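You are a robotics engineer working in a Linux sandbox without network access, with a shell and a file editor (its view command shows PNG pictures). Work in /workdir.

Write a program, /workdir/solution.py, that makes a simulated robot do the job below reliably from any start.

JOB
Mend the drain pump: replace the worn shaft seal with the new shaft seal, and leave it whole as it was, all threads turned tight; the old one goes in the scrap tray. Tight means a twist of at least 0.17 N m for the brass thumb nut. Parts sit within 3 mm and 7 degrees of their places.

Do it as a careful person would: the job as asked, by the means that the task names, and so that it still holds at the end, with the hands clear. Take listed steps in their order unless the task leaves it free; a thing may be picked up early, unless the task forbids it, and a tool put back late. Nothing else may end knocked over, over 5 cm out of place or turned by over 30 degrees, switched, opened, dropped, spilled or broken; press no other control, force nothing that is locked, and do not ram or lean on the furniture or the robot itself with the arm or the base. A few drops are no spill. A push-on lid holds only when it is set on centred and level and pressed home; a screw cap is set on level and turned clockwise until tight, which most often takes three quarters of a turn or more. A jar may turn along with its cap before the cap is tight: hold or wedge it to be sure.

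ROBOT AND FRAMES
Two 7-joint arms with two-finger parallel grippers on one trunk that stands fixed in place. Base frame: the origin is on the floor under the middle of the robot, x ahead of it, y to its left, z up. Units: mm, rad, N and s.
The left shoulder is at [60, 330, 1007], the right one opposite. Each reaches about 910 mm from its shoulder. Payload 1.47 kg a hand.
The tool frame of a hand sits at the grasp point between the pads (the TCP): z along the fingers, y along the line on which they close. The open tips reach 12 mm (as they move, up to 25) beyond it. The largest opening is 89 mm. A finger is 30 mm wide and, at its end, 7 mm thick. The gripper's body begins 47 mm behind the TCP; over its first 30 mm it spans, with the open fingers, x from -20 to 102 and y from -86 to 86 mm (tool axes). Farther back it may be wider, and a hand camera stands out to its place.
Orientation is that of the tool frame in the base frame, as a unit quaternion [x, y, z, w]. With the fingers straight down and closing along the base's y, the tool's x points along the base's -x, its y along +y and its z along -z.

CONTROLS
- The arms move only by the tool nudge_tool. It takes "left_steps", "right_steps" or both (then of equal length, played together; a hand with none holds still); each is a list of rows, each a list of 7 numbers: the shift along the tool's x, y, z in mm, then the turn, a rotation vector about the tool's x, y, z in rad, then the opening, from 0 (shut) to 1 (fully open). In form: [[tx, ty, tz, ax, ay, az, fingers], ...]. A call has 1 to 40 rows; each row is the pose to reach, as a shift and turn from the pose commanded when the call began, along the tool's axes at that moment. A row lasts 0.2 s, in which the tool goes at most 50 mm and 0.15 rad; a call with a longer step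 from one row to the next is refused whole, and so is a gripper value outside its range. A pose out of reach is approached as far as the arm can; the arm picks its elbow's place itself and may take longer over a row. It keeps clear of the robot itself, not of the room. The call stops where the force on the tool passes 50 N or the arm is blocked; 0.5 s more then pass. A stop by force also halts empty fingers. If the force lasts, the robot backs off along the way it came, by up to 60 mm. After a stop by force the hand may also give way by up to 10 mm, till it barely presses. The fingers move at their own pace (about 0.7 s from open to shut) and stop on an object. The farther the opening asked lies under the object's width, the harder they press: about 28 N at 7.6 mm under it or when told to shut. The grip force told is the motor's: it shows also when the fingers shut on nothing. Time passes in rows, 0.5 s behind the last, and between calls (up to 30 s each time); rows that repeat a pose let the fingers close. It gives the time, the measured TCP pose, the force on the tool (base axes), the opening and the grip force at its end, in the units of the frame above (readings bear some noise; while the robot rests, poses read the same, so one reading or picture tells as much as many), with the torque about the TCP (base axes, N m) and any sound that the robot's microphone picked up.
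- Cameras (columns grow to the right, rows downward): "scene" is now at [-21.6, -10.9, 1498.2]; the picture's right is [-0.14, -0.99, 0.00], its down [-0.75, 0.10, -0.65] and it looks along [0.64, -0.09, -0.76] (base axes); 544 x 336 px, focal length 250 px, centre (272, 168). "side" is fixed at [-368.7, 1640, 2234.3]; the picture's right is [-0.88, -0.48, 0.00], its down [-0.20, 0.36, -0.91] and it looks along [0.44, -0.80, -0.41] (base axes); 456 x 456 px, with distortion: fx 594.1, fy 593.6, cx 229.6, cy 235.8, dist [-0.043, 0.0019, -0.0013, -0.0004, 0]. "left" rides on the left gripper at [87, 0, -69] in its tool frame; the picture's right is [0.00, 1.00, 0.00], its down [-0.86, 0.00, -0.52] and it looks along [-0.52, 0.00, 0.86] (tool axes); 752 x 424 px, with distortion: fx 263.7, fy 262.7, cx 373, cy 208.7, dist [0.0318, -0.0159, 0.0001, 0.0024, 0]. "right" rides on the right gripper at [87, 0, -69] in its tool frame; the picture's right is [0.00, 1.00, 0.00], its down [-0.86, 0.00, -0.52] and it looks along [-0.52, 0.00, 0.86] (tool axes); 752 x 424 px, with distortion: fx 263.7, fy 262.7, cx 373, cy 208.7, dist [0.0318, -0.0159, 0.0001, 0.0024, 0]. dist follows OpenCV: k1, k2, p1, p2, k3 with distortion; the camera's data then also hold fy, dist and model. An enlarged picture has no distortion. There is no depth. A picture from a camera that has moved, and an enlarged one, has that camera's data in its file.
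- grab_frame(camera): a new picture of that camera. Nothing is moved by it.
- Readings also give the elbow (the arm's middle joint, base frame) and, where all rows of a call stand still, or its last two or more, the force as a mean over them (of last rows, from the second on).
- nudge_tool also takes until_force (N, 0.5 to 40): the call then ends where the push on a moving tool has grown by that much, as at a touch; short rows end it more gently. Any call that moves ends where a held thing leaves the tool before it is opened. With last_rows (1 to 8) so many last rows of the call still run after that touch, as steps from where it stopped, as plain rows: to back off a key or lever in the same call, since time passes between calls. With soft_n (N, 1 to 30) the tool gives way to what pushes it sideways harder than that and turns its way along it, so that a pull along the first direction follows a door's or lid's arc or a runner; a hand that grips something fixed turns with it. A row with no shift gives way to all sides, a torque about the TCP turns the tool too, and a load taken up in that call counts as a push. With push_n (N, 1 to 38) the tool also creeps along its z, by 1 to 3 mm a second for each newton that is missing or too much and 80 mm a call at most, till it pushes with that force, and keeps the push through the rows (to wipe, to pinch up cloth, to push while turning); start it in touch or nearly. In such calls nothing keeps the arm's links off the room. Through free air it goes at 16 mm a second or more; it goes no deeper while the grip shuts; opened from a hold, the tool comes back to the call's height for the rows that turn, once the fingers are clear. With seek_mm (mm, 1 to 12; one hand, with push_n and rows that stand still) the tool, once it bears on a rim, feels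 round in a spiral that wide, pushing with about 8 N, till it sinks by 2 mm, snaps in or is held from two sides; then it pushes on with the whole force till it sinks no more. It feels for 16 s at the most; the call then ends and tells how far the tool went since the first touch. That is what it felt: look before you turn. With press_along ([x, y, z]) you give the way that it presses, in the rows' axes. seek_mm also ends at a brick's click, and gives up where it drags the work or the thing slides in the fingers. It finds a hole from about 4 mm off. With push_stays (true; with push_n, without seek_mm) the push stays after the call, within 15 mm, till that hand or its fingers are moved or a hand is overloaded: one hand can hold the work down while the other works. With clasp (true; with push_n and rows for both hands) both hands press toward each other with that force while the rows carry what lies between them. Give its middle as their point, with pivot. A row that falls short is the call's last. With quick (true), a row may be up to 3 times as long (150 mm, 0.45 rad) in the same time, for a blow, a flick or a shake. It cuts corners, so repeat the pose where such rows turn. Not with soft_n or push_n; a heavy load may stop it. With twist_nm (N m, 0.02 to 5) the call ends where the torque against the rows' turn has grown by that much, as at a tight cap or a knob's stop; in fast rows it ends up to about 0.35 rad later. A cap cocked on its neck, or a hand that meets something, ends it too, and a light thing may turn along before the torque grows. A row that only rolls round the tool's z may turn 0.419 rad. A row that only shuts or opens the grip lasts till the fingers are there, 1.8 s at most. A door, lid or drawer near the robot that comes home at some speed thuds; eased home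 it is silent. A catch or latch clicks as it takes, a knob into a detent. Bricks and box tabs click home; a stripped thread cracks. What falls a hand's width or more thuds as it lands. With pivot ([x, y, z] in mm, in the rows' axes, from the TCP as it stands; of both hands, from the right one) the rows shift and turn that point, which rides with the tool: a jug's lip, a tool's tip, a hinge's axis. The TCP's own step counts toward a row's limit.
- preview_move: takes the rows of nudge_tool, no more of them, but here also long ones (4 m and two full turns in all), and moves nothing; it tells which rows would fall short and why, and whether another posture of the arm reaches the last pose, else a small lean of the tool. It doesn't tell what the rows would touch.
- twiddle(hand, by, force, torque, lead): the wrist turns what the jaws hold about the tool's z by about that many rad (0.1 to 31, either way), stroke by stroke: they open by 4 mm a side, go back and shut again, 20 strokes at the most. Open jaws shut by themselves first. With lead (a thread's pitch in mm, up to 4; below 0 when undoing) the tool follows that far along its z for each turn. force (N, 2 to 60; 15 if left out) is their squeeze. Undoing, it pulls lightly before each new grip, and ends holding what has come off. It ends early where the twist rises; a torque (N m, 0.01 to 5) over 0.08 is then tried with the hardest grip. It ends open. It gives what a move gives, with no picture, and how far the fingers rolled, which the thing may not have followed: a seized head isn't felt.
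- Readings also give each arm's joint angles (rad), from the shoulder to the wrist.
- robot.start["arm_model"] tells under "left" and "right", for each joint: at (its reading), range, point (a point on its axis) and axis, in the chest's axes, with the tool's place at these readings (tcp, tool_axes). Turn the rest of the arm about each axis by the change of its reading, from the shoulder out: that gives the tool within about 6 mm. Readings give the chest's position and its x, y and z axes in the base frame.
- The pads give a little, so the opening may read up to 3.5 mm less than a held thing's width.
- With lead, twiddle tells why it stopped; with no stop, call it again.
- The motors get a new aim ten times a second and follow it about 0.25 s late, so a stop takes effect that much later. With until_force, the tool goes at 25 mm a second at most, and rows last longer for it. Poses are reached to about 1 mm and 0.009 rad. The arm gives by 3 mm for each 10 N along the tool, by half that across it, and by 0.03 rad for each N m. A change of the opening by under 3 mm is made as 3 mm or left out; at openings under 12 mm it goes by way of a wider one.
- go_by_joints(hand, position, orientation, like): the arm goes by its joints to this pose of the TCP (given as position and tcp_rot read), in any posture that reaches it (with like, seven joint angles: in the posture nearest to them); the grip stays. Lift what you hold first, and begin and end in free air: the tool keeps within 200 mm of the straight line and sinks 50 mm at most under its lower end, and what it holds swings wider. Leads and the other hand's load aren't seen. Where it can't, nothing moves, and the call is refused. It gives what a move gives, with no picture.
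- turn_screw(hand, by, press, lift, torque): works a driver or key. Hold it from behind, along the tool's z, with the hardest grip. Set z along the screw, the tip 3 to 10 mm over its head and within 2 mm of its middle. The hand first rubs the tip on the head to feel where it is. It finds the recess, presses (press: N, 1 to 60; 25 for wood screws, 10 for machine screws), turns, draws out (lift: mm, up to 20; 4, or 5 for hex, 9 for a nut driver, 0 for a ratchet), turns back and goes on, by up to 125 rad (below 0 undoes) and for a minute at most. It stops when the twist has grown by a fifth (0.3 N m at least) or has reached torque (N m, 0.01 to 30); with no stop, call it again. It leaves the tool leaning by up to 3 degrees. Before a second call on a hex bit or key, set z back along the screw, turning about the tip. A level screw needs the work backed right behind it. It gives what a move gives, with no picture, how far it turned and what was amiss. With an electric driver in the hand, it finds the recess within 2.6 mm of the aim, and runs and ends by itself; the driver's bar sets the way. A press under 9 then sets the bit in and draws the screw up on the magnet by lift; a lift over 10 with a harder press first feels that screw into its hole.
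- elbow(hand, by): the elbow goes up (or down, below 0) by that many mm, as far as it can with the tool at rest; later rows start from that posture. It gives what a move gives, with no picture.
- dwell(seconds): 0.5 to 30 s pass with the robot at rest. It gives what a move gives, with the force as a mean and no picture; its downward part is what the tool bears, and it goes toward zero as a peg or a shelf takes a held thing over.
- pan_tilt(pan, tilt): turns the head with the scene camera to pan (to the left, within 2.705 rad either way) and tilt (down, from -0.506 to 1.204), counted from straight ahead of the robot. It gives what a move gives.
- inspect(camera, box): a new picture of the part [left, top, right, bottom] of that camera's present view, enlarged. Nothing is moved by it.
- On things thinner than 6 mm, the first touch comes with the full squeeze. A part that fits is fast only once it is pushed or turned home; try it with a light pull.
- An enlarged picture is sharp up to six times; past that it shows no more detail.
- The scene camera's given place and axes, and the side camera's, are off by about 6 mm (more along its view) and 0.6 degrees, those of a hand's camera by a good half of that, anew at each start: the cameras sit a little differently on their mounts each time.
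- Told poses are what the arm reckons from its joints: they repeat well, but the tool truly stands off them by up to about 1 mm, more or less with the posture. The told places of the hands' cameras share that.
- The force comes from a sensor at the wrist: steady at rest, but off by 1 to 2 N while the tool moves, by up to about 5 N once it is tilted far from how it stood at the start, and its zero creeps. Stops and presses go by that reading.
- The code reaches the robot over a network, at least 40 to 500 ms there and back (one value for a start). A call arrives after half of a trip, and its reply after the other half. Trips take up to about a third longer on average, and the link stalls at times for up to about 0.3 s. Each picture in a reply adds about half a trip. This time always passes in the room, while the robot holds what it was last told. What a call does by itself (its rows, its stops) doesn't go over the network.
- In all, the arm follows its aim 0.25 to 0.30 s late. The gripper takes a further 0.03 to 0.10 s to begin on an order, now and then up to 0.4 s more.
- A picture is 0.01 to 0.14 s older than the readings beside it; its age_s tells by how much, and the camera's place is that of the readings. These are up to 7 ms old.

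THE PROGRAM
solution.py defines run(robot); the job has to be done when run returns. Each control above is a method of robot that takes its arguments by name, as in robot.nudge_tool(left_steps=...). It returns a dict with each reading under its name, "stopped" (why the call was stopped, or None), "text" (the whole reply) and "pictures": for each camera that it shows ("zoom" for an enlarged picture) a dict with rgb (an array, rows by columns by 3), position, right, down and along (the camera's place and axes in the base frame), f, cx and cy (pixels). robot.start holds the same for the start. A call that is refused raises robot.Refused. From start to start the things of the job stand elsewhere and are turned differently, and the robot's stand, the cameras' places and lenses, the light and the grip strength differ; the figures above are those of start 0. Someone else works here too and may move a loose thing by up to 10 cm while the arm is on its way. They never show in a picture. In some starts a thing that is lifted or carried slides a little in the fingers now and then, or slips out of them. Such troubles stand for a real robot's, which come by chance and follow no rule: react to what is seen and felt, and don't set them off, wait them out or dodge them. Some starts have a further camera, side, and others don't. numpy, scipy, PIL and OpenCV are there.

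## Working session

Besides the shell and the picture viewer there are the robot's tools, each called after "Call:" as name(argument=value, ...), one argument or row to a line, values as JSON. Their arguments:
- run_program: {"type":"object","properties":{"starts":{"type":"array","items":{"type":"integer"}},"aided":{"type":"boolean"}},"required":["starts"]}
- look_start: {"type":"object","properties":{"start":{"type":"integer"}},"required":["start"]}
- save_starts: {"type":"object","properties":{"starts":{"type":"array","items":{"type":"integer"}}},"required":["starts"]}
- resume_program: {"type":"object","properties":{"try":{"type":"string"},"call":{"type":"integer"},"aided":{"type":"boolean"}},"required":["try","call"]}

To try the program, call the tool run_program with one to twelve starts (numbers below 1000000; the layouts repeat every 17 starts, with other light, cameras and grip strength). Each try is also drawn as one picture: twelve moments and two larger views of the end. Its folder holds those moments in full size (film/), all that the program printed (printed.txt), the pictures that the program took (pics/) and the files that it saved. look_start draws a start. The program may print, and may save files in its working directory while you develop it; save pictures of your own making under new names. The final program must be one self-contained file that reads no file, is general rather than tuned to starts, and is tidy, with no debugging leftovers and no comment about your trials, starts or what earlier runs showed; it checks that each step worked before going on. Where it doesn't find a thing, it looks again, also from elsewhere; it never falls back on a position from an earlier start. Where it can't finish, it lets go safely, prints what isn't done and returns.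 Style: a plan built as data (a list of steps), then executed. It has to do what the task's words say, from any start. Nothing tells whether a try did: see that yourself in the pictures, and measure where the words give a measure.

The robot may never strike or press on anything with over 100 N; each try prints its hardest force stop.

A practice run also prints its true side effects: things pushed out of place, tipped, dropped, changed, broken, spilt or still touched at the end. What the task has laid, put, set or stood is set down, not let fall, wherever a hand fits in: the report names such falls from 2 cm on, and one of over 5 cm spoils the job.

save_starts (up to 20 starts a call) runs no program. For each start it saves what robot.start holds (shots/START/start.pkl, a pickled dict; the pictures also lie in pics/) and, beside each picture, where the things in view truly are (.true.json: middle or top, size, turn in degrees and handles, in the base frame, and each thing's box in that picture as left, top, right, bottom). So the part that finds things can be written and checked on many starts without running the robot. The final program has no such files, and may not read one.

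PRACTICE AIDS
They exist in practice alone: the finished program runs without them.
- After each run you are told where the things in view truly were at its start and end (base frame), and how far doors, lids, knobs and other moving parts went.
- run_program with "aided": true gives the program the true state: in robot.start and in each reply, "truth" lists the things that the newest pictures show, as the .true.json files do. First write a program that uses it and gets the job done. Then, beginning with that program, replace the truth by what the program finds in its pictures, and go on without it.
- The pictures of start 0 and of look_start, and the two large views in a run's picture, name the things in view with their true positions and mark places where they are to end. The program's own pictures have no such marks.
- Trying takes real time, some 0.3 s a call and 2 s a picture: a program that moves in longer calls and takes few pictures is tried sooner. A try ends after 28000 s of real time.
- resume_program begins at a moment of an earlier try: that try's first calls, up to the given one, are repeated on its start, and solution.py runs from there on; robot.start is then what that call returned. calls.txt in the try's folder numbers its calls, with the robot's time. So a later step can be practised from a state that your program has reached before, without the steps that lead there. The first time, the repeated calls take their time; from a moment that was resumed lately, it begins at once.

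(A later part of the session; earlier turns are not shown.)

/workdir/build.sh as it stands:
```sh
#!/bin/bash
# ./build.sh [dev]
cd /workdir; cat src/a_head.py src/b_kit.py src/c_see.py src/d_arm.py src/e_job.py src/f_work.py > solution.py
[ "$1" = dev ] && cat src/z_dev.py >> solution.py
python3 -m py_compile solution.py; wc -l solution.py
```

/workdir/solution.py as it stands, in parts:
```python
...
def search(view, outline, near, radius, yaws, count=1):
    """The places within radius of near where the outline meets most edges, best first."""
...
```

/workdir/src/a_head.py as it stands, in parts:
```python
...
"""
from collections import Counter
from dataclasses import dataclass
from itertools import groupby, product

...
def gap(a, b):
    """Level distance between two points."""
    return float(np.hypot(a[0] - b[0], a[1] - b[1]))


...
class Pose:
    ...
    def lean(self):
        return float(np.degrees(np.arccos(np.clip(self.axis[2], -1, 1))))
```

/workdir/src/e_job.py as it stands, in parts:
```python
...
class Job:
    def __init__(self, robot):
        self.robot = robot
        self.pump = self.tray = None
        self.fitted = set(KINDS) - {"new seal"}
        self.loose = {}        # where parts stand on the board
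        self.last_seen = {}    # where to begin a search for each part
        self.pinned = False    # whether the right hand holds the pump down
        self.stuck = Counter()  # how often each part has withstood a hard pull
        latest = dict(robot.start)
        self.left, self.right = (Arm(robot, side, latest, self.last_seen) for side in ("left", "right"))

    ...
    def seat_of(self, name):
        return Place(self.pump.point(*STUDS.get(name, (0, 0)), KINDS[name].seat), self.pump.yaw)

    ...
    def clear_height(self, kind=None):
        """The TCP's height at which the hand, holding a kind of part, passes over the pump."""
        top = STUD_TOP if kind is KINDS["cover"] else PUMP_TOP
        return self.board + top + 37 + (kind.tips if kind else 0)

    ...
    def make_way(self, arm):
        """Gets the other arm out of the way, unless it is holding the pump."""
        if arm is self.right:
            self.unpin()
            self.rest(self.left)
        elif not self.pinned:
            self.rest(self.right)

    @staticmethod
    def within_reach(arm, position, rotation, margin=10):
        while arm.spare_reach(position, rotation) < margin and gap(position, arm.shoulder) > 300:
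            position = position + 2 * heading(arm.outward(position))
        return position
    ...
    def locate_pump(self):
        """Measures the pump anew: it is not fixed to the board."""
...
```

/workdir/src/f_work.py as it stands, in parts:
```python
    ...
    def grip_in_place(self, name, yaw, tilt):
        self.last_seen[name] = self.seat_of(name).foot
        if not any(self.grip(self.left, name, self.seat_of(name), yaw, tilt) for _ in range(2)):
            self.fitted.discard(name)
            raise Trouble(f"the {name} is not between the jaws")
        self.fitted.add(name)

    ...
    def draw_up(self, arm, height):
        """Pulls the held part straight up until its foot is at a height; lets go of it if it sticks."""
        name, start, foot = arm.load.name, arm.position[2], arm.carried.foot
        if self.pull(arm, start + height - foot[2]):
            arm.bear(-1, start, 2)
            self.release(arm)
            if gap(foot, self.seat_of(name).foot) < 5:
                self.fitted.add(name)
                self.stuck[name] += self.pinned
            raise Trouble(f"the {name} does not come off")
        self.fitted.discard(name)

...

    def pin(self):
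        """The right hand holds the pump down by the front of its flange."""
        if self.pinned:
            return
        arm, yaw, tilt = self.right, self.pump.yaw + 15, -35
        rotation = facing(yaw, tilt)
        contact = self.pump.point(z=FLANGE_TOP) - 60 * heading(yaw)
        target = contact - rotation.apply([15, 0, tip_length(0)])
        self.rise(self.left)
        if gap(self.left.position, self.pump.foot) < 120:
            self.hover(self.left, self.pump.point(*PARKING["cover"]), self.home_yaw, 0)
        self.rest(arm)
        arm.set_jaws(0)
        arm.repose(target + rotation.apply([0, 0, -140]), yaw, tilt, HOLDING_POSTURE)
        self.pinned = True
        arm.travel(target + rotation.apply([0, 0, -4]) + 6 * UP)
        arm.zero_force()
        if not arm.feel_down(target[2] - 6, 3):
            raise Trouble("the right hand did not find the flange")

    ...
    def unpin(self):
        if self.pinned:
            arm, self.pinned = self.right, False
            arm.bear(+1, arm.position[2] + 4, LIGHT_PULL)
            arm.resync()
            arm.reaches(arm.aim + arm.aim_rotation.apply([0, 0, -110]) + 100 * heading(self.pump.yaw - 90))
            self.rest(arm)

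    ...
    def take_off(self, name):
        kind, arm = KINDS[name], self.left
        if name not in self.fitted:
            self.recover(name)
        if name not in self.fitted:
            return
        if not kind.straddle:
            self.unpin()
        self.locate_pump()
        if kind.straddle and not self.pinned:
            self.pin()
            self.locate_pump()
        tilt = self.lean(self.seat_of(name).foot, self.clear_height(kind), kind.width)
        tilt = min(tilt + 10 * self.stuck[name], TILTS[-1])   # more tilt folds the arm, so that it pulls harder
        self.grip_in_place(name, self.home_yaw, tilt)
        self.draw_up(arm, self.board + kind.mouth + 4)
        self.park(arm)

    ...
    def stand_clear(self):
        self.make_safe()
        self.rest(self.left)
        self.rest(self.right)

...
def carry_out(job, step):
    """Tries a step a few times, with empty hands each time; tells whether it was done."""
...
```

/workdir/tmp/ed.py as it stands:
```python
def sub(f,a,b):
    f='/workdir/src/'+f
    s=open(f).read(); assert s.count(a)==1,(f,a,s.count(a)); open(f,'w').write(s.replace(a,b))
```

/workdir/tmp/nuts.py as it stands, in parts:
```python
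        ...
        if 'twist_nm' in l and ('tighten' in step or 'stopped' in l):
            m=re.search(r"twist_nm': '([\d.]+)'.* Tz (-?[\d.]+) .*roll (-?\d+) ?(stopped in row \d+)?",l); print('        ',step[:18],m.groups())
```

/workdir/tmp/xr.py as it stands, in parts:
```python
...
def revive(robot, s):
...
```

```bash
cd /workdir && f() { sed -E 's/ +/ /g; s/ ff [0-9.]+//; s/Place\([^)]*\)//; s/-0\. /0 /g; s/ 0\. / 0 /g; s/stopped in row/STOP/; s/\(left hand\): the force on the tool//' | cut -c1-215; }; sed -n 1,24p runs/037_start53/log.txt | grep -v TRUTH | f; echo ...; grep -n -A8 "> grip left impeller.* 15.00" runs/037_start53/log.txt | head -9 | f; echo ...; grep -B4 -m1 "other arm\|limit at 64" runs/037_start53/log.txt | f; ls runs/037_start53/film
```

```text
 0.0 STEP take off impeller call 0
 0.0 > locate_pump 
 575.4 #1 l 8 [ 64.29 269.83 -32.95 0 0. 0 1. ] p [648.7 -19.7 923.9] F [ 0.16 -0.05 0.15] Tz 0.01 w 88.8 RF 0 roll 23 q [ 43 52 -26 50 20 81] 
 575.4 #2 grab_frame left tcp [648.7 -19.7 923.9] mount [ 2.68 0.9 0 -0.38 0.08 0.09] 
 575.4 #3 inspect left tcp [648.7 -19.7 923.9] mount [ 2.68 0.9 0 -0.38 0.08 0.09] [241, 0, 494, 274]
 575.4 < fit locate_pump from  by [ 0.36 -0.26 0 ] 0.14 share 0.47
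 575.4 < pump 
 575.4 < lean [664.84 -19.93 808.1 ] 893.10 55.80 = 0
 575.4 > grip left impeller  180.57 10
 577.4 #4 l 3 [12.09 0.38 32.88 0 0.17 0 0.79] p [660.6 -19.6 890.4] F [0.36 0.25 0.45] Tz 0.01 w 70.0 RF 0 roll 22 q [ 51 47 -31 69 19 60] 
 578.6 #5 l 2 [-4.79 0.19 28.57 0 0 0 0.79] p [661.1 -20.1 861.5] F [-0.24 0.25 0.45] Tz 0.01 w 70.0 RF 0 roll 22 q [ 51 49 -30 71 20 57] 
 579.9 #6 l 3 [0. 0 0. 0 0. 0 0.79] p [661.2 -20.3 861.9] F [0.06 0.07 0.34] Tz 0.02 w 70.0 RF 0 roll 22 q [ 51 49 -30 71 20 57] 
 581.7 #7 l 7 [-4.76 -0.03 27.15 0 0. 0 0.79] {'until_force': '6'} p [661.9 -20.2 848.2] F [1.3 0.38 0.51] Tz 0.01 w 70.0 RF 0 roll 22 q [ 50 50 -29 72 20 56] STOP 6  changed by as much as w
 583.7 #8 l 3 [ 7.39 -0.02 -42.26 0 0 0 0.79] p [660.4 -21.6 890.7] F [ 0.1 -0.12 -0.09] Tz 0.0 w 70.0 RF 0 roll 23 q [ 51 47 -30 69 19 60] 
 584.8 #9 l 2 [ 0.74 -1.6 -0.27 0 0 0 0.79] p [661.8 -19.4 891.8] F [-0.1 -0.02 -0.09] Tz 0.01 w 70.0 RF 0 roll 23 q [ 50 47 -30 69 19 61] 
 584.8 < grip left impeller  180.57 10 = False
 584.8 > grip left impeller  180.57 10
 585.9 #10 l 2 [-0.48 0.31 0.31 0 0. 0 0.79] p [661.6 -19.6 890.5] F [ 0 0.08 -0.19] Tz 0.01 w 70.0 RF 0 roll 23 q [ 50 47 -30 69 19 60] 
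 586.9 #11 l 2 [-5.25 0.15 28.59 0 0 0 0.79] p [661. -20.3 861.9] F [ 0.1 0.18 -0.09] Tz 0.01 w 70.0 RF 0 roll 23 q [ 50 48 -29 71 19 57] 
 588.2 #12 l 3 [0. 0 0. 0 0. 0 0.79] p [661. -20.4 862.1] F [0.06 0.09 0.04] Tz 0.01 w 70.0 RF 0 roll 23 q [ 50 48 -29 71 19 57] 
 590.1 #13 l 7 [-4.77 -0.11 27.28 0 0. 0 0.79] {'until_force': '6'} p [662.1 -19.2 846.6] F [ 0.84 -0.11 0.67] Tz 0.03 w 70.0 RF 0 roll 22 q [ 50 49 -28 72 20 55] STOP 6  changed by as much as w
 591.3 #14 l 3 [ 7.69 0.01 -43.83 0 0. 0 0.79] p [660.8 -19.1 891.2] F [ 0.24 -0.01 -0.33] Tz 0.01 w 70.0 RF 0 roll 23 q [ 50 46 -29 70 18 60] 
 591.3 < grip left impeller  180.57 10 = False
...
581: 1097.0 > grip left impeller  180.54 15.00
582- 1099.3 #348 l 4 [ 9.55 -0.02 32.46 0 0.26 0 0.79] p [661.1 -20.2 892.3] F [ 0.05 0.01 -0.32] Tz 0.01 w 70.0 RF 4 roll 33 q [ 41 40 -12 77 0 51] 
583- 1100.5 #349 l 2 [-7.4 -0.01 27.14 0 0. 0 0.79] p [662. -19.3 866.8] F [2.25 0.71 4.28] Tz 0.02 w 70.0 RF 4 roll 33 q [ 41 42 -12 78 0 48] 
584- 1101.5 #350 l 2 [-2.01 0.97 2.88 0 0.01 0 0.79] p [661.8 -19.8 865.9] F [4.05 0.81 6.98] Tz 0.04 w 70.0 RF 3 roll 33 q [ 41 42 -12 79 0 47] 
585- 1102.6 #351 l 2 [-1.6 0.46 2.05 0 0. 0 0.79] p [661.1 -20.2 865.4] F [4.45 1.41 8.88] Tz 0.0 w 70.0 RF 4 roll 33 q [ 41 42 -12 79 0 47] 
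586- 1103.7 #352 l 2 [-0.78 0.06 1.75 0.01 0.01 0 0.79] p [661.6 -20.4 864.9] F [ 4.45 1.91 10.48] Tz -0.04 w 70.0 RF 4 roll 33 q [ 41 42 -12 78 0 48] 
587- 1104.9 #353 l 3 [0. 0 0. 0 0. 0 0.79] p [661.6 -20.5 864.9] F [ 4.45 1.9 10.44] Tz -0.04 w 70.0 RF 4 roll 33 q [ 41 42 -12 78 0 48] 
588- 1106.1 #354 l 7 [-7.9 -0.08 28.2 0 0. 0 0.79] {'until_force': '6'} p [661.8 -21.1 862.5] F [ -4. -1.59 -10.36] Tz 0.03 w 70.0 RF 3 roll 33 q [ 40 42 -11 78 0 48] STOP 3  changed by as much as w
589- 1107.3 #355 l 2 [ 7.28 0.01 -27.65 0 0. 0 0.79] p [662.5 -20.3 891.3] F [ -4.3 -1.89 -10.76] Tz 0.01 w 70.0 RF 2 roll 33 q [ 40 41 -12 76 0 51] 
...
 833.4 > grip left impeller  180.48 20
 835.6 #172 l 4 [ 7.5 1.04 32.3 0 0.35 0 0.79] p [659.7 -19.1 890.4] F [-0.11 0.55 0.24] Tz 0.01 w 70.3 RF 4 roll 23 q [ 62 43 -39 84 20 44] 
 836.6 #173 l 2 [-9.13 0.33 24.1 0 0 0 0.79] p [659.8 -22.1 884.8] F [-6.51 1.95 23.84] Tz -0.15 w 70.3 RF 3 roll 22 q [ 60 44 -37 83 21 45] 
 838.0 #174 l 2 [-7.16 -2.73 18.4 0.02 0.02 0 0.79] p [659.9 -22.9 884.1] F [-10.01 3.05 44.44] Tz -0.25 w 70.3 RF 2 roll 24 q [ 56 42 -31 83 16 44] 
 839.3 #175 l 2 [-6.96 -3.61 17.7 0.03 0.02 0 0.79] p [661. -24.3 884.7] F [ 0.79 -0.05 1.34] Tz 0.03 w 70.3 RF 4 roll 30 q [ 47 40 -20 82 6 44] STOP 2  passed its limit at 64 
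00_0s.png
01_54s.png
02_110s.png
03_188s.png
04_292s.png
05_446s.png
06_620s.png
07_806s.png
08_999s.png
09_1234s.png
10_1518s.png
11_1822s.png
```

```bash
cd /workdir && rm -rf src && cp -r tmp/src_v2 src && cd tmp && cat > p54.py <<'E'
from ed import sub
sub('a_head.py','from dataclasses import dataclass\n','from collections import Counter\nfrom dataclasses import dataclass\n')
sub('e_job.py','''        self.pinned = False    # whether the right hand holds the pump down
''','''        self.stuck = Counter()  # how often each part has withstood a hard pull
        self.pinned = False    # whether the right hand holds the pump down
''')
sub('e_job.py','''        self.loose = {}        # where parts stand on the board
        self.last_seen = {}    # where''','''        self.loose = {}          # where parts stand on the board
        self.last_seen = {}      # where''')
sub('e_job.py','Counter()  # how','Counter()   # how')
sub('e_job.py','self.pinned = False    # whether','self.pinned = False      # whether')
sub('f_work.py','''            if gap(foot, self.seat_of(name).foot) < 5:
                self.fitted.add(name)
''','''            if gap(foot, self.seat_of(name).foot) < 5:
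                self.fitted.add(name)
            if self.pinned:
                self.stuck[name] += 1
''')
sub('f_work.py','''        if not kind.straddle:
            self.unpin()
        self.locate_pump()
        if kind.straddle and not self.pinned:
            self.pin()
            self.locate_pump()
        self.grip_in_place(name, self.home_yaw, self.lean(self.seat_of(name).foot, self.clear_height(kind), kind.width))
''','''        self.unpin()
        self.locate_pump()
        margin = 10 + 20 * min(self.stuck[name], 2)   # the less the arm is stretched, the harder it can pull
        tilt = self.lean(self.seat_of(name).foot, self.clear_height(kind), kind.width, margin)
        if kind.straddle:
            self.pin(tilt)
            self.locate_pump()
        self.grip_in_place(name, self.home_yaw, tilt)
''')
sub('f_work.py','''    def pin(self):
        """The right hand holds the pump down by the front of its flange."""
        if self.pinned:
            return
        arm, yaw, tilt = self.right, self.pump.yaw + 15, -35
''','''    def pin(self, left_tilt):
        """The right hand holds the pump down by the front of its flange, leaning back from the left hand."""
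        arm, yaw, tilt = self.right, self.pump.yaw + 15, -35 - min(left_tilt, 15)
''')
E
python3 p54.py && cd .. && grep -n "self.pin(" src/*.py; ./build.sh dev && python3 tmp/mock.py 0 | tail -2 && cat tmp/xr.py >> solution.py && grep -n "take off" runs/036_start49/states.txt | cut -c1-50 && python3 - <<'E'
s=[l for l in open('/workdir/runs/036_start53/states.txt') if l.startswith('351 ')][0][4:]
open('/workdir/solution.py','a').write('\nSTATE = '+s+'''
ATTEMPTS = 3
def run(robot):
    job = revive(robot, STATE)
    for n in (1, 2):
        job.stuck["impeller"] = n
        print("stuck", n, carry_out(job, (Job.take_off, "impeller")), job.stuck)
        job.unpin()
        print("back", carry_out(job, (Job.put_on, "impeller")))
    job.stuck["worn seal"] = 2
    for part in ("impeller", "back plate", "worn seal"):
        print(part, carry_out(job, (Job.take_off, part)))
    job.stand_clear()
''')
E
```

```text
src/f_work.py:359:            self.pin(tilt)
1744 solution.py
The pump is mended.
0 sim 1499 s nudges 800 calls 915 cpu 3 off: {} worn-tray [-0. -0.  4.]
8:258 {'step': 'take off cover', 'pump': ([714.97,
9:288 {'step': 'take off cap', 'pump': ([714.78, 7
10:330 {'step': 'take off impeller', 'pump': ([714
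11:367 {'step': 'take off back plate', 'pump': ([7
12:403 {'step': 'take off worn seal', 'pump': ([71
```

Call:
resume_program(
  try="runs/036_start53",
  call=351,
  aided=true,
)

```text
start 53: the program ran to its end; ended at 1108 s after 374 calls; force stops 0; side effects: none; picture: runs/038_start53/film.png
truly, at the start (base frame, mm): new shaft seal middle [577.0, -270.0, 748.0], turned -101.0 degrees; back plate middle [665.0, -20.0, 798.0], turned -90.0 degrees; pump cover middle [660.0, -20.0, 824.0], turned -90.0 degrees; brass thumb nut middle [720.0, -20.0, 840.0], turned -90.0 degrees; brass thumb nut middle [642.0, 30.0, 840.0], turned -90.0 degrees; brass thumb nut middle [642.0, -70.0, 840.0], turned -90.0 degrees; scrap tray top [710.0, -265.0, 744.0], turned -90.0 degrees; pump kit board middle [620.0, -20.0, 735.0], turned -90.0 degrees; pump motor middle [665.0, -20.0, 792.0], turned -90.0 degrees; scrap tray middle [710.0, -265.0, 752.0], turned -90.0 degrees
truly, at the end (base frame, mm): new shaft seal middle [578.0, -270.0, 748.0], turned -101.0 degrees; back plate middle [615.0, 120.0, 750.0], turned -90.0 degrees; impeller middle [555.0, 185.0, 750.0], turned -90.0 degrees; pump cover middle [689.0, 214.0, 770.0], turned -89.0 degrees; impeller cap middle [584.0, 250.0, 746.0], turned -90.0 degrees; brass thumb nut middle [491.0, 235.0, 748.0], turned -5.0 degrees; brass thumb nut middle [492.0, 115.0, 748.0], turned -121.0 degrees; brass thumb nut middle [489.0, 174.0, 748.0], turned -86.0 degrees; worn shaft seal middle [531.0, -1.0, 748.0], turned -90.0 degrees; scrap tray top [711.0, -265.0, 744.0], turned -90.0 degrees; scrap tray middle [711.0, -265.0, 752.0], turned -90.0 degrees
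stuck 1 True Counter({'impeller': 1})
back True
stuck 2 True Counter({'impeller': 2})
back True
impeller True
back plate True
worn seal True
```

```bash
cd /workdir && cp tmp/clean_v2.py solution.py; cat > tmp/pl.sh <<'E'
#!/bin/bash
# pulls of a logged try, compactly
python3 - "$1" <<'P'
import re,sys
L=open(sys.argv[1]+'/log.txt').read().splitlines(); idx=[i for i,l in enumerate(L) if 'STEP' in l]+[len(L)]
for a,b in zip(idx,idx[1:]):
    S=L[a:b]
    if 'take off' not in S[0] and not any('TROUBLE' in l for l in S): continue
    print(re.sub(r'\s+',' ',S[0]), *[re.sub(r'Place\([^)]*\)|\s+',' ',l[8:]) for l in S if '< grip' in l])
    g=[i for i,l in enumerate(S) if '< grip left' in l]
    out=[]
    for l in S[g[0]-2 if g else 0:]:
        if 'free_spot' in l: break
        k=re.search(r'#\d+ l .* p \[\s*(\S+)\s+(\S+)\s+([^\]\s]+)\s*\] F \[\s*(\S+)\s+(\S+)\s+([^\]\s]+).* w (\S+)',l)
        if k: out.append(f"{float(k[3]):.0f}/{-float(k[6]):.0f}N/w{k[7]}"+'B'*('blocked' in l)+'E'*('elbow' in l))
    print('    ',' '.join(out))
    for l in S:
        if 'TROUBLE' in l: print('    ',l[:150])
P
E
chmod +x tmp/pl.sh; tmp/pl.sh runs/038_start53
```

```text
 0.0 STEP take off impeller call 0 < grip left impeller   180.41 5 = True
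     833/0N/w70.0 833/0N/w55.4 833/6N/w55.4 834/16N/w55.4 835/19N/w55.4 840/20N/w55.4 844/20N/w55.4 859/4N/w55.4 865/0N/w55.4 870/0N/w55.4
 741.2 STEP take off impeller call 119 < grip left impeller   180.45 10 = True
     834/-0N/w69.6 834/-0N/w55.4 834/6N/w55.4 834/16N/w55.4 836/20N/w55.4 848/20N/w55.4 855/20N/w55.4 864/1N/w55.4 865/0N/w55.4 870/0N/w55.4
 902.0 STEP take off impeller call 234 < grip left impeller   180.39 10 = True
     834/0N/w69.6 835/-1N/w55.4 835/5N/w55.4 835/8N/w55.4 835/14N/w55.4 835/17N/w55.4 841/20N/w55.4 855/20N/w55.4 864/4N/w55.4 871/0N/w55.4
 966.0 STEP take off back plate call 280 < grip left back plate   180.42 0 = True
     820/-0N/w57.8 820/0N/w41.9 825/1N/w41.9 829/1N/w41.9 834/1N/w41.9 838/1N/w41.9 843/1N/w41.9 847/1N/w41.9 851/1N/w41.9 856/1N/w41.9
 1018.1 STEP take off worn seal call 315 < grip left worn seal   180.45 10 = True
     822/0N/w41.6 822/0N/w26.1 823/5N/w26.1 823/10N/w26.1 829/11N/w26.1 835/11N/w26.1 844/8N/w26.1 846/11N/w26.1 850/11N/w26.1 862/5N/w26.1 865/0N/w26.1 867/0N/w26.1 872/0N/w26.1 877/0N/w26.1
```

```bash
cd /workdir && ./build.sh dev && cat >> solution.py <<'E'

PLAN = PLAN[:12]
_init = Job.__init__
def _stuck_init(self, robot):
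    _init(self, robot)
    self.stuck.update({"cap": 2, "impeller": 2, "worn seal": 2})
Job.__init__ = _stuck_init
E
```

```text
1744 solution.py
```

Call:
run_program(
  starts=[49,52,46,47],
  aided=true,
)

```text
start 49: the program ran to its end; ended at 754 s after 481 calls; force stops 0; side effects: none; picture: runs/039_start49/film.png
truly, at the start (base frame, mm): new shaft seal middle [599.0, -188.0, 748.0], turned 72.0 degrees; back plate middle [715.0, 80.0, 798.0], turned -90.0 degrees; pump cover middle [711.0, 80.0, 824.0], turned -90.0 degrees; brass thumb nut middle [770.0, 80.0, 840.0], turned -90.0 degrees; brass thumb nut middle [692.0, 130.0, 840.0], turned -90.0 degrees; brass thumb nut middle [692.0, 30.0, 840.0], turned -90.0 degrees; scrap tray top [704.0, -113.0, 744.0], turned 83.0 degrees; scrap tray middle [704.0, -113.0, 752.0], turned 83.0 degrees; pump kit board middle [670.0, 80.0, 735.0], turned -90.0 degrees; pump motor middle [715.0, 80.0, 792.0], turned -90.0 degrees
truly, at the end (base frame, mm): new shaft seal middle [599.0, -188.0, 748.0], turned 72.0 degrees; back plate middle [665.0, 219.0, 750.0], turned -90.0 degrees; impeller middle [607.0, 285.0, 750.0], turned -90.0 degrees; pump cover middle [740.0, 315.0, 770.0], turned -89.0 degrees; impeller cap middle [634.0, 350.0, 746.0], turned -90.0 degrees; brass thumb nut middle [540.0, 334.0, 748.0], turned 44.0 degrees; brass thumb nut middle [540.0, 215.0, 748.0], turned -130.0 degrees; brass thumb nut middle [540.0, 274.0, 748.0], turned -118.0 degrees; worn shaft seal middle [582.0, -1.0, 748.0], turned -90.0 degrees; scrap tray top [704.0, -113.0, 744.0], turned 83.0 degrees; pump kit board middle [670.0, 80.0, 735.0], turned -90.0 degrees; pump motor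 middle [715.0, 80.0, 792.0], turned -90.0 degrees; scrap tray middle [704.0, -113.0, 752.0], turned 83.0 degrees; leaflet middle [999.0, 144.0, 863.0], turned -82.0 degrees
The pump is mended.

start 52: the program ran to its end; ended at 758 s after 470 calls; force stops 0; side effects: none; picture: runs/039_start52/film.png
truly, at the start (base frame, mm): new shaft seal middle [612.0, 18.0, 748.0], turned 170.0 degrees; back plate middle [715.0, 130.0, 798.0], turned -90.0 degrees; pump cover middle [711.0, 130.0, 824.0], turned -90.0 degrees; brass thumb nut middle [770.0, 130.0, 840.0], turned -90.0 degrees; brass thumb nut middle [692.0, 180.0, 840.0], turned -90.0 degrees; brass thumb nut middle [692.0, 80.0, 840.0], turned -90.0 degrees; scrap tray top [760.0, -115.0, 744.0], turned -90.0 degrees; pump kit board middle [670.0, 130.0, 735.0], turned -90.0 degrees; pump motor middle [715.0, 130.0, 792.0], turned -90.0 degrees; scrap tray middle [760.0, -115.0, 752.0], turned -90.0 degrees
truly, at the end (base frame, mm): new shaft seal middle [612.0, 18.0, 748.0], turned 170.0 degrees; back plate middle [664.0, 270.0, 750.0], turned -90.0 degrees; impeller middle [606.0, 333.0, 750.0], turned -90.0 degrees; pump cover middle [739.0, 365.0, 770.0], turned -90.0 degrees; impeller cap middle [635.0, 400.0, 746.0], turned -90.0 degrees; brass thumb nut middle [539.0, 384.0, 748.0], turned -54.0 degrees; brass thumb nut middle [540.0, 264.0, 748.0], turned -139.0 degrees; brass thumb nut middle [540.0, 324.0, 748.0], turned -135.0 degrees; worn shaft seal middle [571.0, -1.0, 748.0], turned -91.0 degrees; scrap tray top [760.0, -115.0, 744.0], turned -90.0 degrees; pump kit board middle [670.0, 130.0, 735.0], turned -90.0 degrees; pump motor middle [715.0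, 130.0, 792.0], turned -90.0 degrees; scrap tray middle [760.0, -115.0, 752.0], turned -90.0 degrees; leaflet middle [1004.0, 89.0, 863.0], turned -90.0 degrees
The pump is mended.

start 46: the program ran to its end; ended at 843 s after 446 calls; force stops 0; side effects: none; picture: runs/039_start46/film.png
truly, at the start (base frame, mm): new shaft seal middle [545.0, -184.0, 748.0], turned 42.0 degrees; back plate middle [665.0, 30.0, 798.0], turned -90.0 degrees; pump cover middle [661.0, 30.0, 824.0], turned -90.0 degrees; brass thumb nut middle [720.0, 30.0, 840.0], turned -90.0 degrees; brass thumb nut middle [642.0, 80.0, 840.0], turned -90.0 degrees; brass thumb nut middle [642.0, -20.0, 840.0], turned -90.0 degrees; scrap tray top [710.0, -215.0, 744.0], turned -90.0 degrees; scrap tray middle [710.0, -215.0, 752.0], turned -90.0 degrees; pump kit board middle [620.0, 30.0, 735.0], turned -90.0 degrees; pump motor middle [665.0, 30.0, 792.0], turned -90.0 degrees
truly, at the end (base frame, mm): new shaft seal middle [545.0, -184.0, 748.0], turned 42.0 degrees; back plate middle [617.0, 170.0, 750.0], turned -90.0 degrees; impeller middle [557.0, 234.0, 750.0], turned -90.0 degrees; pump cover middle [692.0, 265.0, 770.0], turned -90.0 degrees; impeller cap middle [587.0, 300.0, 746.0], turned -91.0 degrees; brass thumb nut middle [491.0, 286.0, 748.0], turned -109.0 degrees; brass thumb nut middle [492.0, 166.0, 748.0], turned -123.0 degrees; brass thumb nut middle [493.0, 226.0, 748.0], turned -111.0 degrees; worn shaft seal middle [529.0, 1.0, 748.0], turned -91.0 degrees; scrap tray top [710.0, -215.0, 744.0], turned -90.0 degrees; pump kit board middle [620.0, 30.0, 735.0], turned -90.0 degrees; pump motor middle [665.0, 30.0, 792.0],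 turned -90.0 degrees; scrap tray middle [710.0, -215.0, 752.0], turned -90.0 degrees; leaflet middle [932.0, -77.0, 863.0], turned -86.0 degrees
The pump is mended.

start 47: the program ran to its end; ended at 727 s after 473 calls; force stops 0; side effects: none; picture: runs/039_start47/film.png
truly, at the start (base frame, mm): new shaft seal middle [728.0, 6.0, 748.0], turned -95.0 degrees; back plate middle [715.0, 130.0, 798.0], turned -90.0 degrees; pump cover middle [711.0, 130.0, 824.0], turned -90.0 degrees; brass thumb nut middle [770.0, 130.0, 840.0], turned -90.0 degrees; brass thumb nut middle [692.0, 180.0, 840.0], turned -90.0 degrees; brass thumb nut middle [692.0, 80.0, 840.0], turned -90.0 degrees; scrap tray top [625.0, -92.0, 744.0], turned -96.0 degrees; pump kit board middle [670.0, 130.0, 735.0], turned -90.0 degrees; pump motor middle [715.0, 130.0, 792.0], turned -90.0 degrees; scrap tray middle [625.0, -92.0, 752.0], turned -96.0 degrees
truly, at the end (base frame, mm): new shaft seal middle [728.0, 6.0, 748.0], turned -95.0 degrees; back plate middle [665.0, 269.0, 750.0], turned -90.0 degrees; impeller middle [606.0, 334.0, 750.0], turned -90.0 degrees; pump cover middle [740.0, 365.0, 770.0], turned -90.0 degrees; impeller cap middle [635.0, 397.0, 746.0], turned -90.0 degrees; brass thumb nut middle [539.0, 383.0, 748.0], turned -36.0 degrees; brass thumb nut middle [540.0, 264.0, 748.0], turned -143.0 degrees; brass thumb nut middle [541.0, 324.0, 748.0], turned -128.0 degrees; worn shaft seal middle [581.0, 19.0, 748.0], turned -90.0 degrees; scrap tray top [625.0, -92.0, 744.0], turned -96.0 degrees; scrap tray middle [625.0, -92.0, 752.0], turned -96.0 degrees; pump kit board middle [670.0, 130.0, 735.0], turned -90.0 degrees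; pump motor middle [716.0, 130.0, 792.0], turned -90.0 degrees; leaflet middle [958.0, 46.0, 863.0], turned -89.0 degrees
The pump is mended.
```

```bash
cd /workdir && cp tmp/clean_v2.py solution.py; for s in 49 52 46 47; do echo == $s; tmp/pl.sh runs/039_start$s | grep -A1 -E "cap|impeller|seal|TROUBLE" | grep -v '^--' | cut -c1-200; grep -c "other arm" runs/039_start$s/log.txt; done
```

```text
== 49
 482.4 STEP take off cap call 290 < grip left cap   180.29 10 = True
     857/0N/w31.8 857/-0N/w17.8 857/5N/w17.8 857/10N/w17.8 857/14N/w17.8 875/-0N/w17.8
 536.1 STEP take off impeller call 330 < grip left impeller   180.21 10 = True
     834/-0N/w69.6 835/-1N/w55.6 835/4N/w55.6 835/9N/w55.6 838/15N/w55.6 844/15N/w55.6 848/15N/w55.6 856/12N/w55.6 856/17N/w55.6 869/2N/w55.6
 663.2 STEP take off worn seal call 418 < grip left worn seal   180.26 10 = True
     822/0N/w42.0 822/0N/w25.9 823/6N/w25.9 829/8N/w25.9 834/7N/w25.9 842/-0N/w25.9 842/2N/w25.9 845/7N/w25.9 850/7N/w25.9 854/7N/w25.9 862/1N/w25.9 866/0N/w25.9 871/0N/w25.9 876/0N/w25.9 880/1N/w25.9
0
== 52
 476.7 STEP take off cap call 278 < grip left cap   180.28 10 = True
     857/-0N/w32.0 857/-0N/w17.9 857/4N/w17.9 857/10N/w17.9 871/-0N/w17.9
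 532.6 STEP take off impeller call 317 < grip left impeller   180.46 10 = True
     834/0N/w69.9 834/-0N/w55.6 834/6N/w55.6 835/11N/w55.6 840/14N/w55.6 846/15N/w55.6 853/14N/w55.6 854/16N/w55.6 859/17N/w55.6 871/0N/w55.6
 666.5 STEP take off worn seal call 407 < grip left worn seal   180.41 10 = True
     822/0N/w42.4 823/-0N/w26.0 823/5N/w26.0 823/9N/w26.0 829/13N/w26.0 835/14N/w26.0 844/8N/w26.0 846/12N/w26.0 850/13N/w26.0 854/13N/w26.0 862/2N/w26.0 867/0N/w26.0 872/0N/w26.0 876/0N/w26.0 881/0N/
0
== 46
 529.2 STEP take off cap call 264 < grip left cap   179.78 5 = True
     856/0N/w32.0 856/-0N/w18.2 856/6N/w18.2 856/10N/w18.2 856/15N/w18.2 874/1N/w18.2
 595.0 STEP take off impeller call 303 < grip left impeller   179.74 5 = True
     833/-0N/w69.6 833/-0N/w55.4 833/6N/w55.4 835/13N/w55.4 838/15N/w55.4 844/15N/w55.4 859/6N/w55.4 859/2N/w55.4 871/5N/w55.4
 742.8 STEP take off worn seal call 388 < grip left worn seal   179.79 5 = True
     820/-0N/w41.9 820/-0N/w26.1 820/5N/w26.1 821/10N/w26.1 822/14N/w26.1 830/15N/w26.1 837/12N/w26.1 840/15N/w26.1 844/16N/w26.1 856/16N/w26.1 861/0N/w26.1 865/-0N/w26.1 870/0N/w26.1 874/0N/w26.1 878
0
== 47
 456.3 STEP take off cap call 280 < grip left cap   180.25 10 = True
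     856/-0N/w31.9 856/-0N/w17.9 856/5N/w17.9 866/1N/w17.9 870/0N/w17.9
 511.4 STEP take off impeller call 321 < grip left impeller   180.25 10 = True
     834/-0N/w69.5 834/-0N/w55.5 834/5N/w55.5 834/11N/w55.5 841/15N/w55.5 846/14N/w55.5 850/14N/w55.5 858/10N/w55.5 858/14N/w55.5 871/1N/w55.5
 637.5 STEP take off worn seal call 409 < grip left worn seal   180.25 10 = True
     822/0N/w42.6 822/-1N/w25.8 822/4N/w25.8 823/9N/w25.8 829/10N/w25.8 835/10N/w25.8 843/7N/w25.8 845/11N/w25.8 850/11N/w25.8 855/11N/w25.8 862/1N/w25.8 866/0N/w25.8 871/0N/w25.8 875/0N/w25.8 879/0N/
0
```

```bash
cd /workdir && ./build.sh && cp solution.py tmp/clean_v3.py && rm -rf tmp/src_v3 && cp -r src tmp/src_v3 && diff tmp/clean_v2.py solution.py; awk 'length>120{print FNR": "length}' solution.py; grep -n -i -E "debug|truth|start [0-9]|trial|TODO|open\(|imwrite|np\.save|pickle|_log" solution.py; tail -12 solution.py
```

```text
1685 solution.py
6a7
> from collections import Counter
835,837c836,839
<         self.loose = {}        # where parts stand on the board
<         self.last_seen = {}    # where to begin a search for each part
<         self.pinned = False    # whether the right hand holds the pump down
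---
>         self.loose = {}          # where parts stand on the board
>         self.last_seen = {}      # where to begin a search for each part
>         self.stuck = Counter()   # how often each part has withstood a hard pull
>         self.pinned = False      # whether the right hand holds the pump down
1202a1205,1206
>             if self.pinned:
>                 self.stuck[name] += 1
1342,1346c1346,1348
<     def pin(self):
<         """The right hand holds the pump down by the front of its flange."""
<         if self.pinned:
<             return
<         arm, yaw, tilt = self.right, self.pump.yaw + 15, -35
---
>     def pin(self, left_tilt):
>         """The right hand holds the pump down by the front of its flange, leaning back from the left hand."""
>         arm, yaw, tilt = self.right, self.pump.yaw + 15, -35 - min(left_tilt, 15)
1493,1494c1495
<         if not kind.straddle:
<             self.unpin()
---
>         self.unpin()
1496,1497c1497,1500
<         if kind.straddle and not self.pinned:
<             self.pin()
---
>         margin = 10 + 20 * min(self.stuck[name], 2)   # the less the arm is stretched, the harder it can pull
>         tilt = self.lean(self.seat_of(name).foot, self.clear_height(kind), kind.width, margin)
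>         if kind.straddle:
>             self.pin(tilt)
1499c1502
<         self.grip_in_place(name, self.home_yaw, self.lean(self.seat_of(name).foot, self.clear_height(kind), kind.width))
---
>         self.grip_in_place(name, self.home_yaw, tilt)
            break
    return False


def run(robot):
    job = Job(robot)
    for number, step in enumerate(PLAN):
        if not carry_out(job, step):
            attempt(job, Job.stand_clear)
            print("Not done: " + "; ".join(describe(left_over) for left_over in PLAN[number:]))
            return
    print("The pump is mended.")
```

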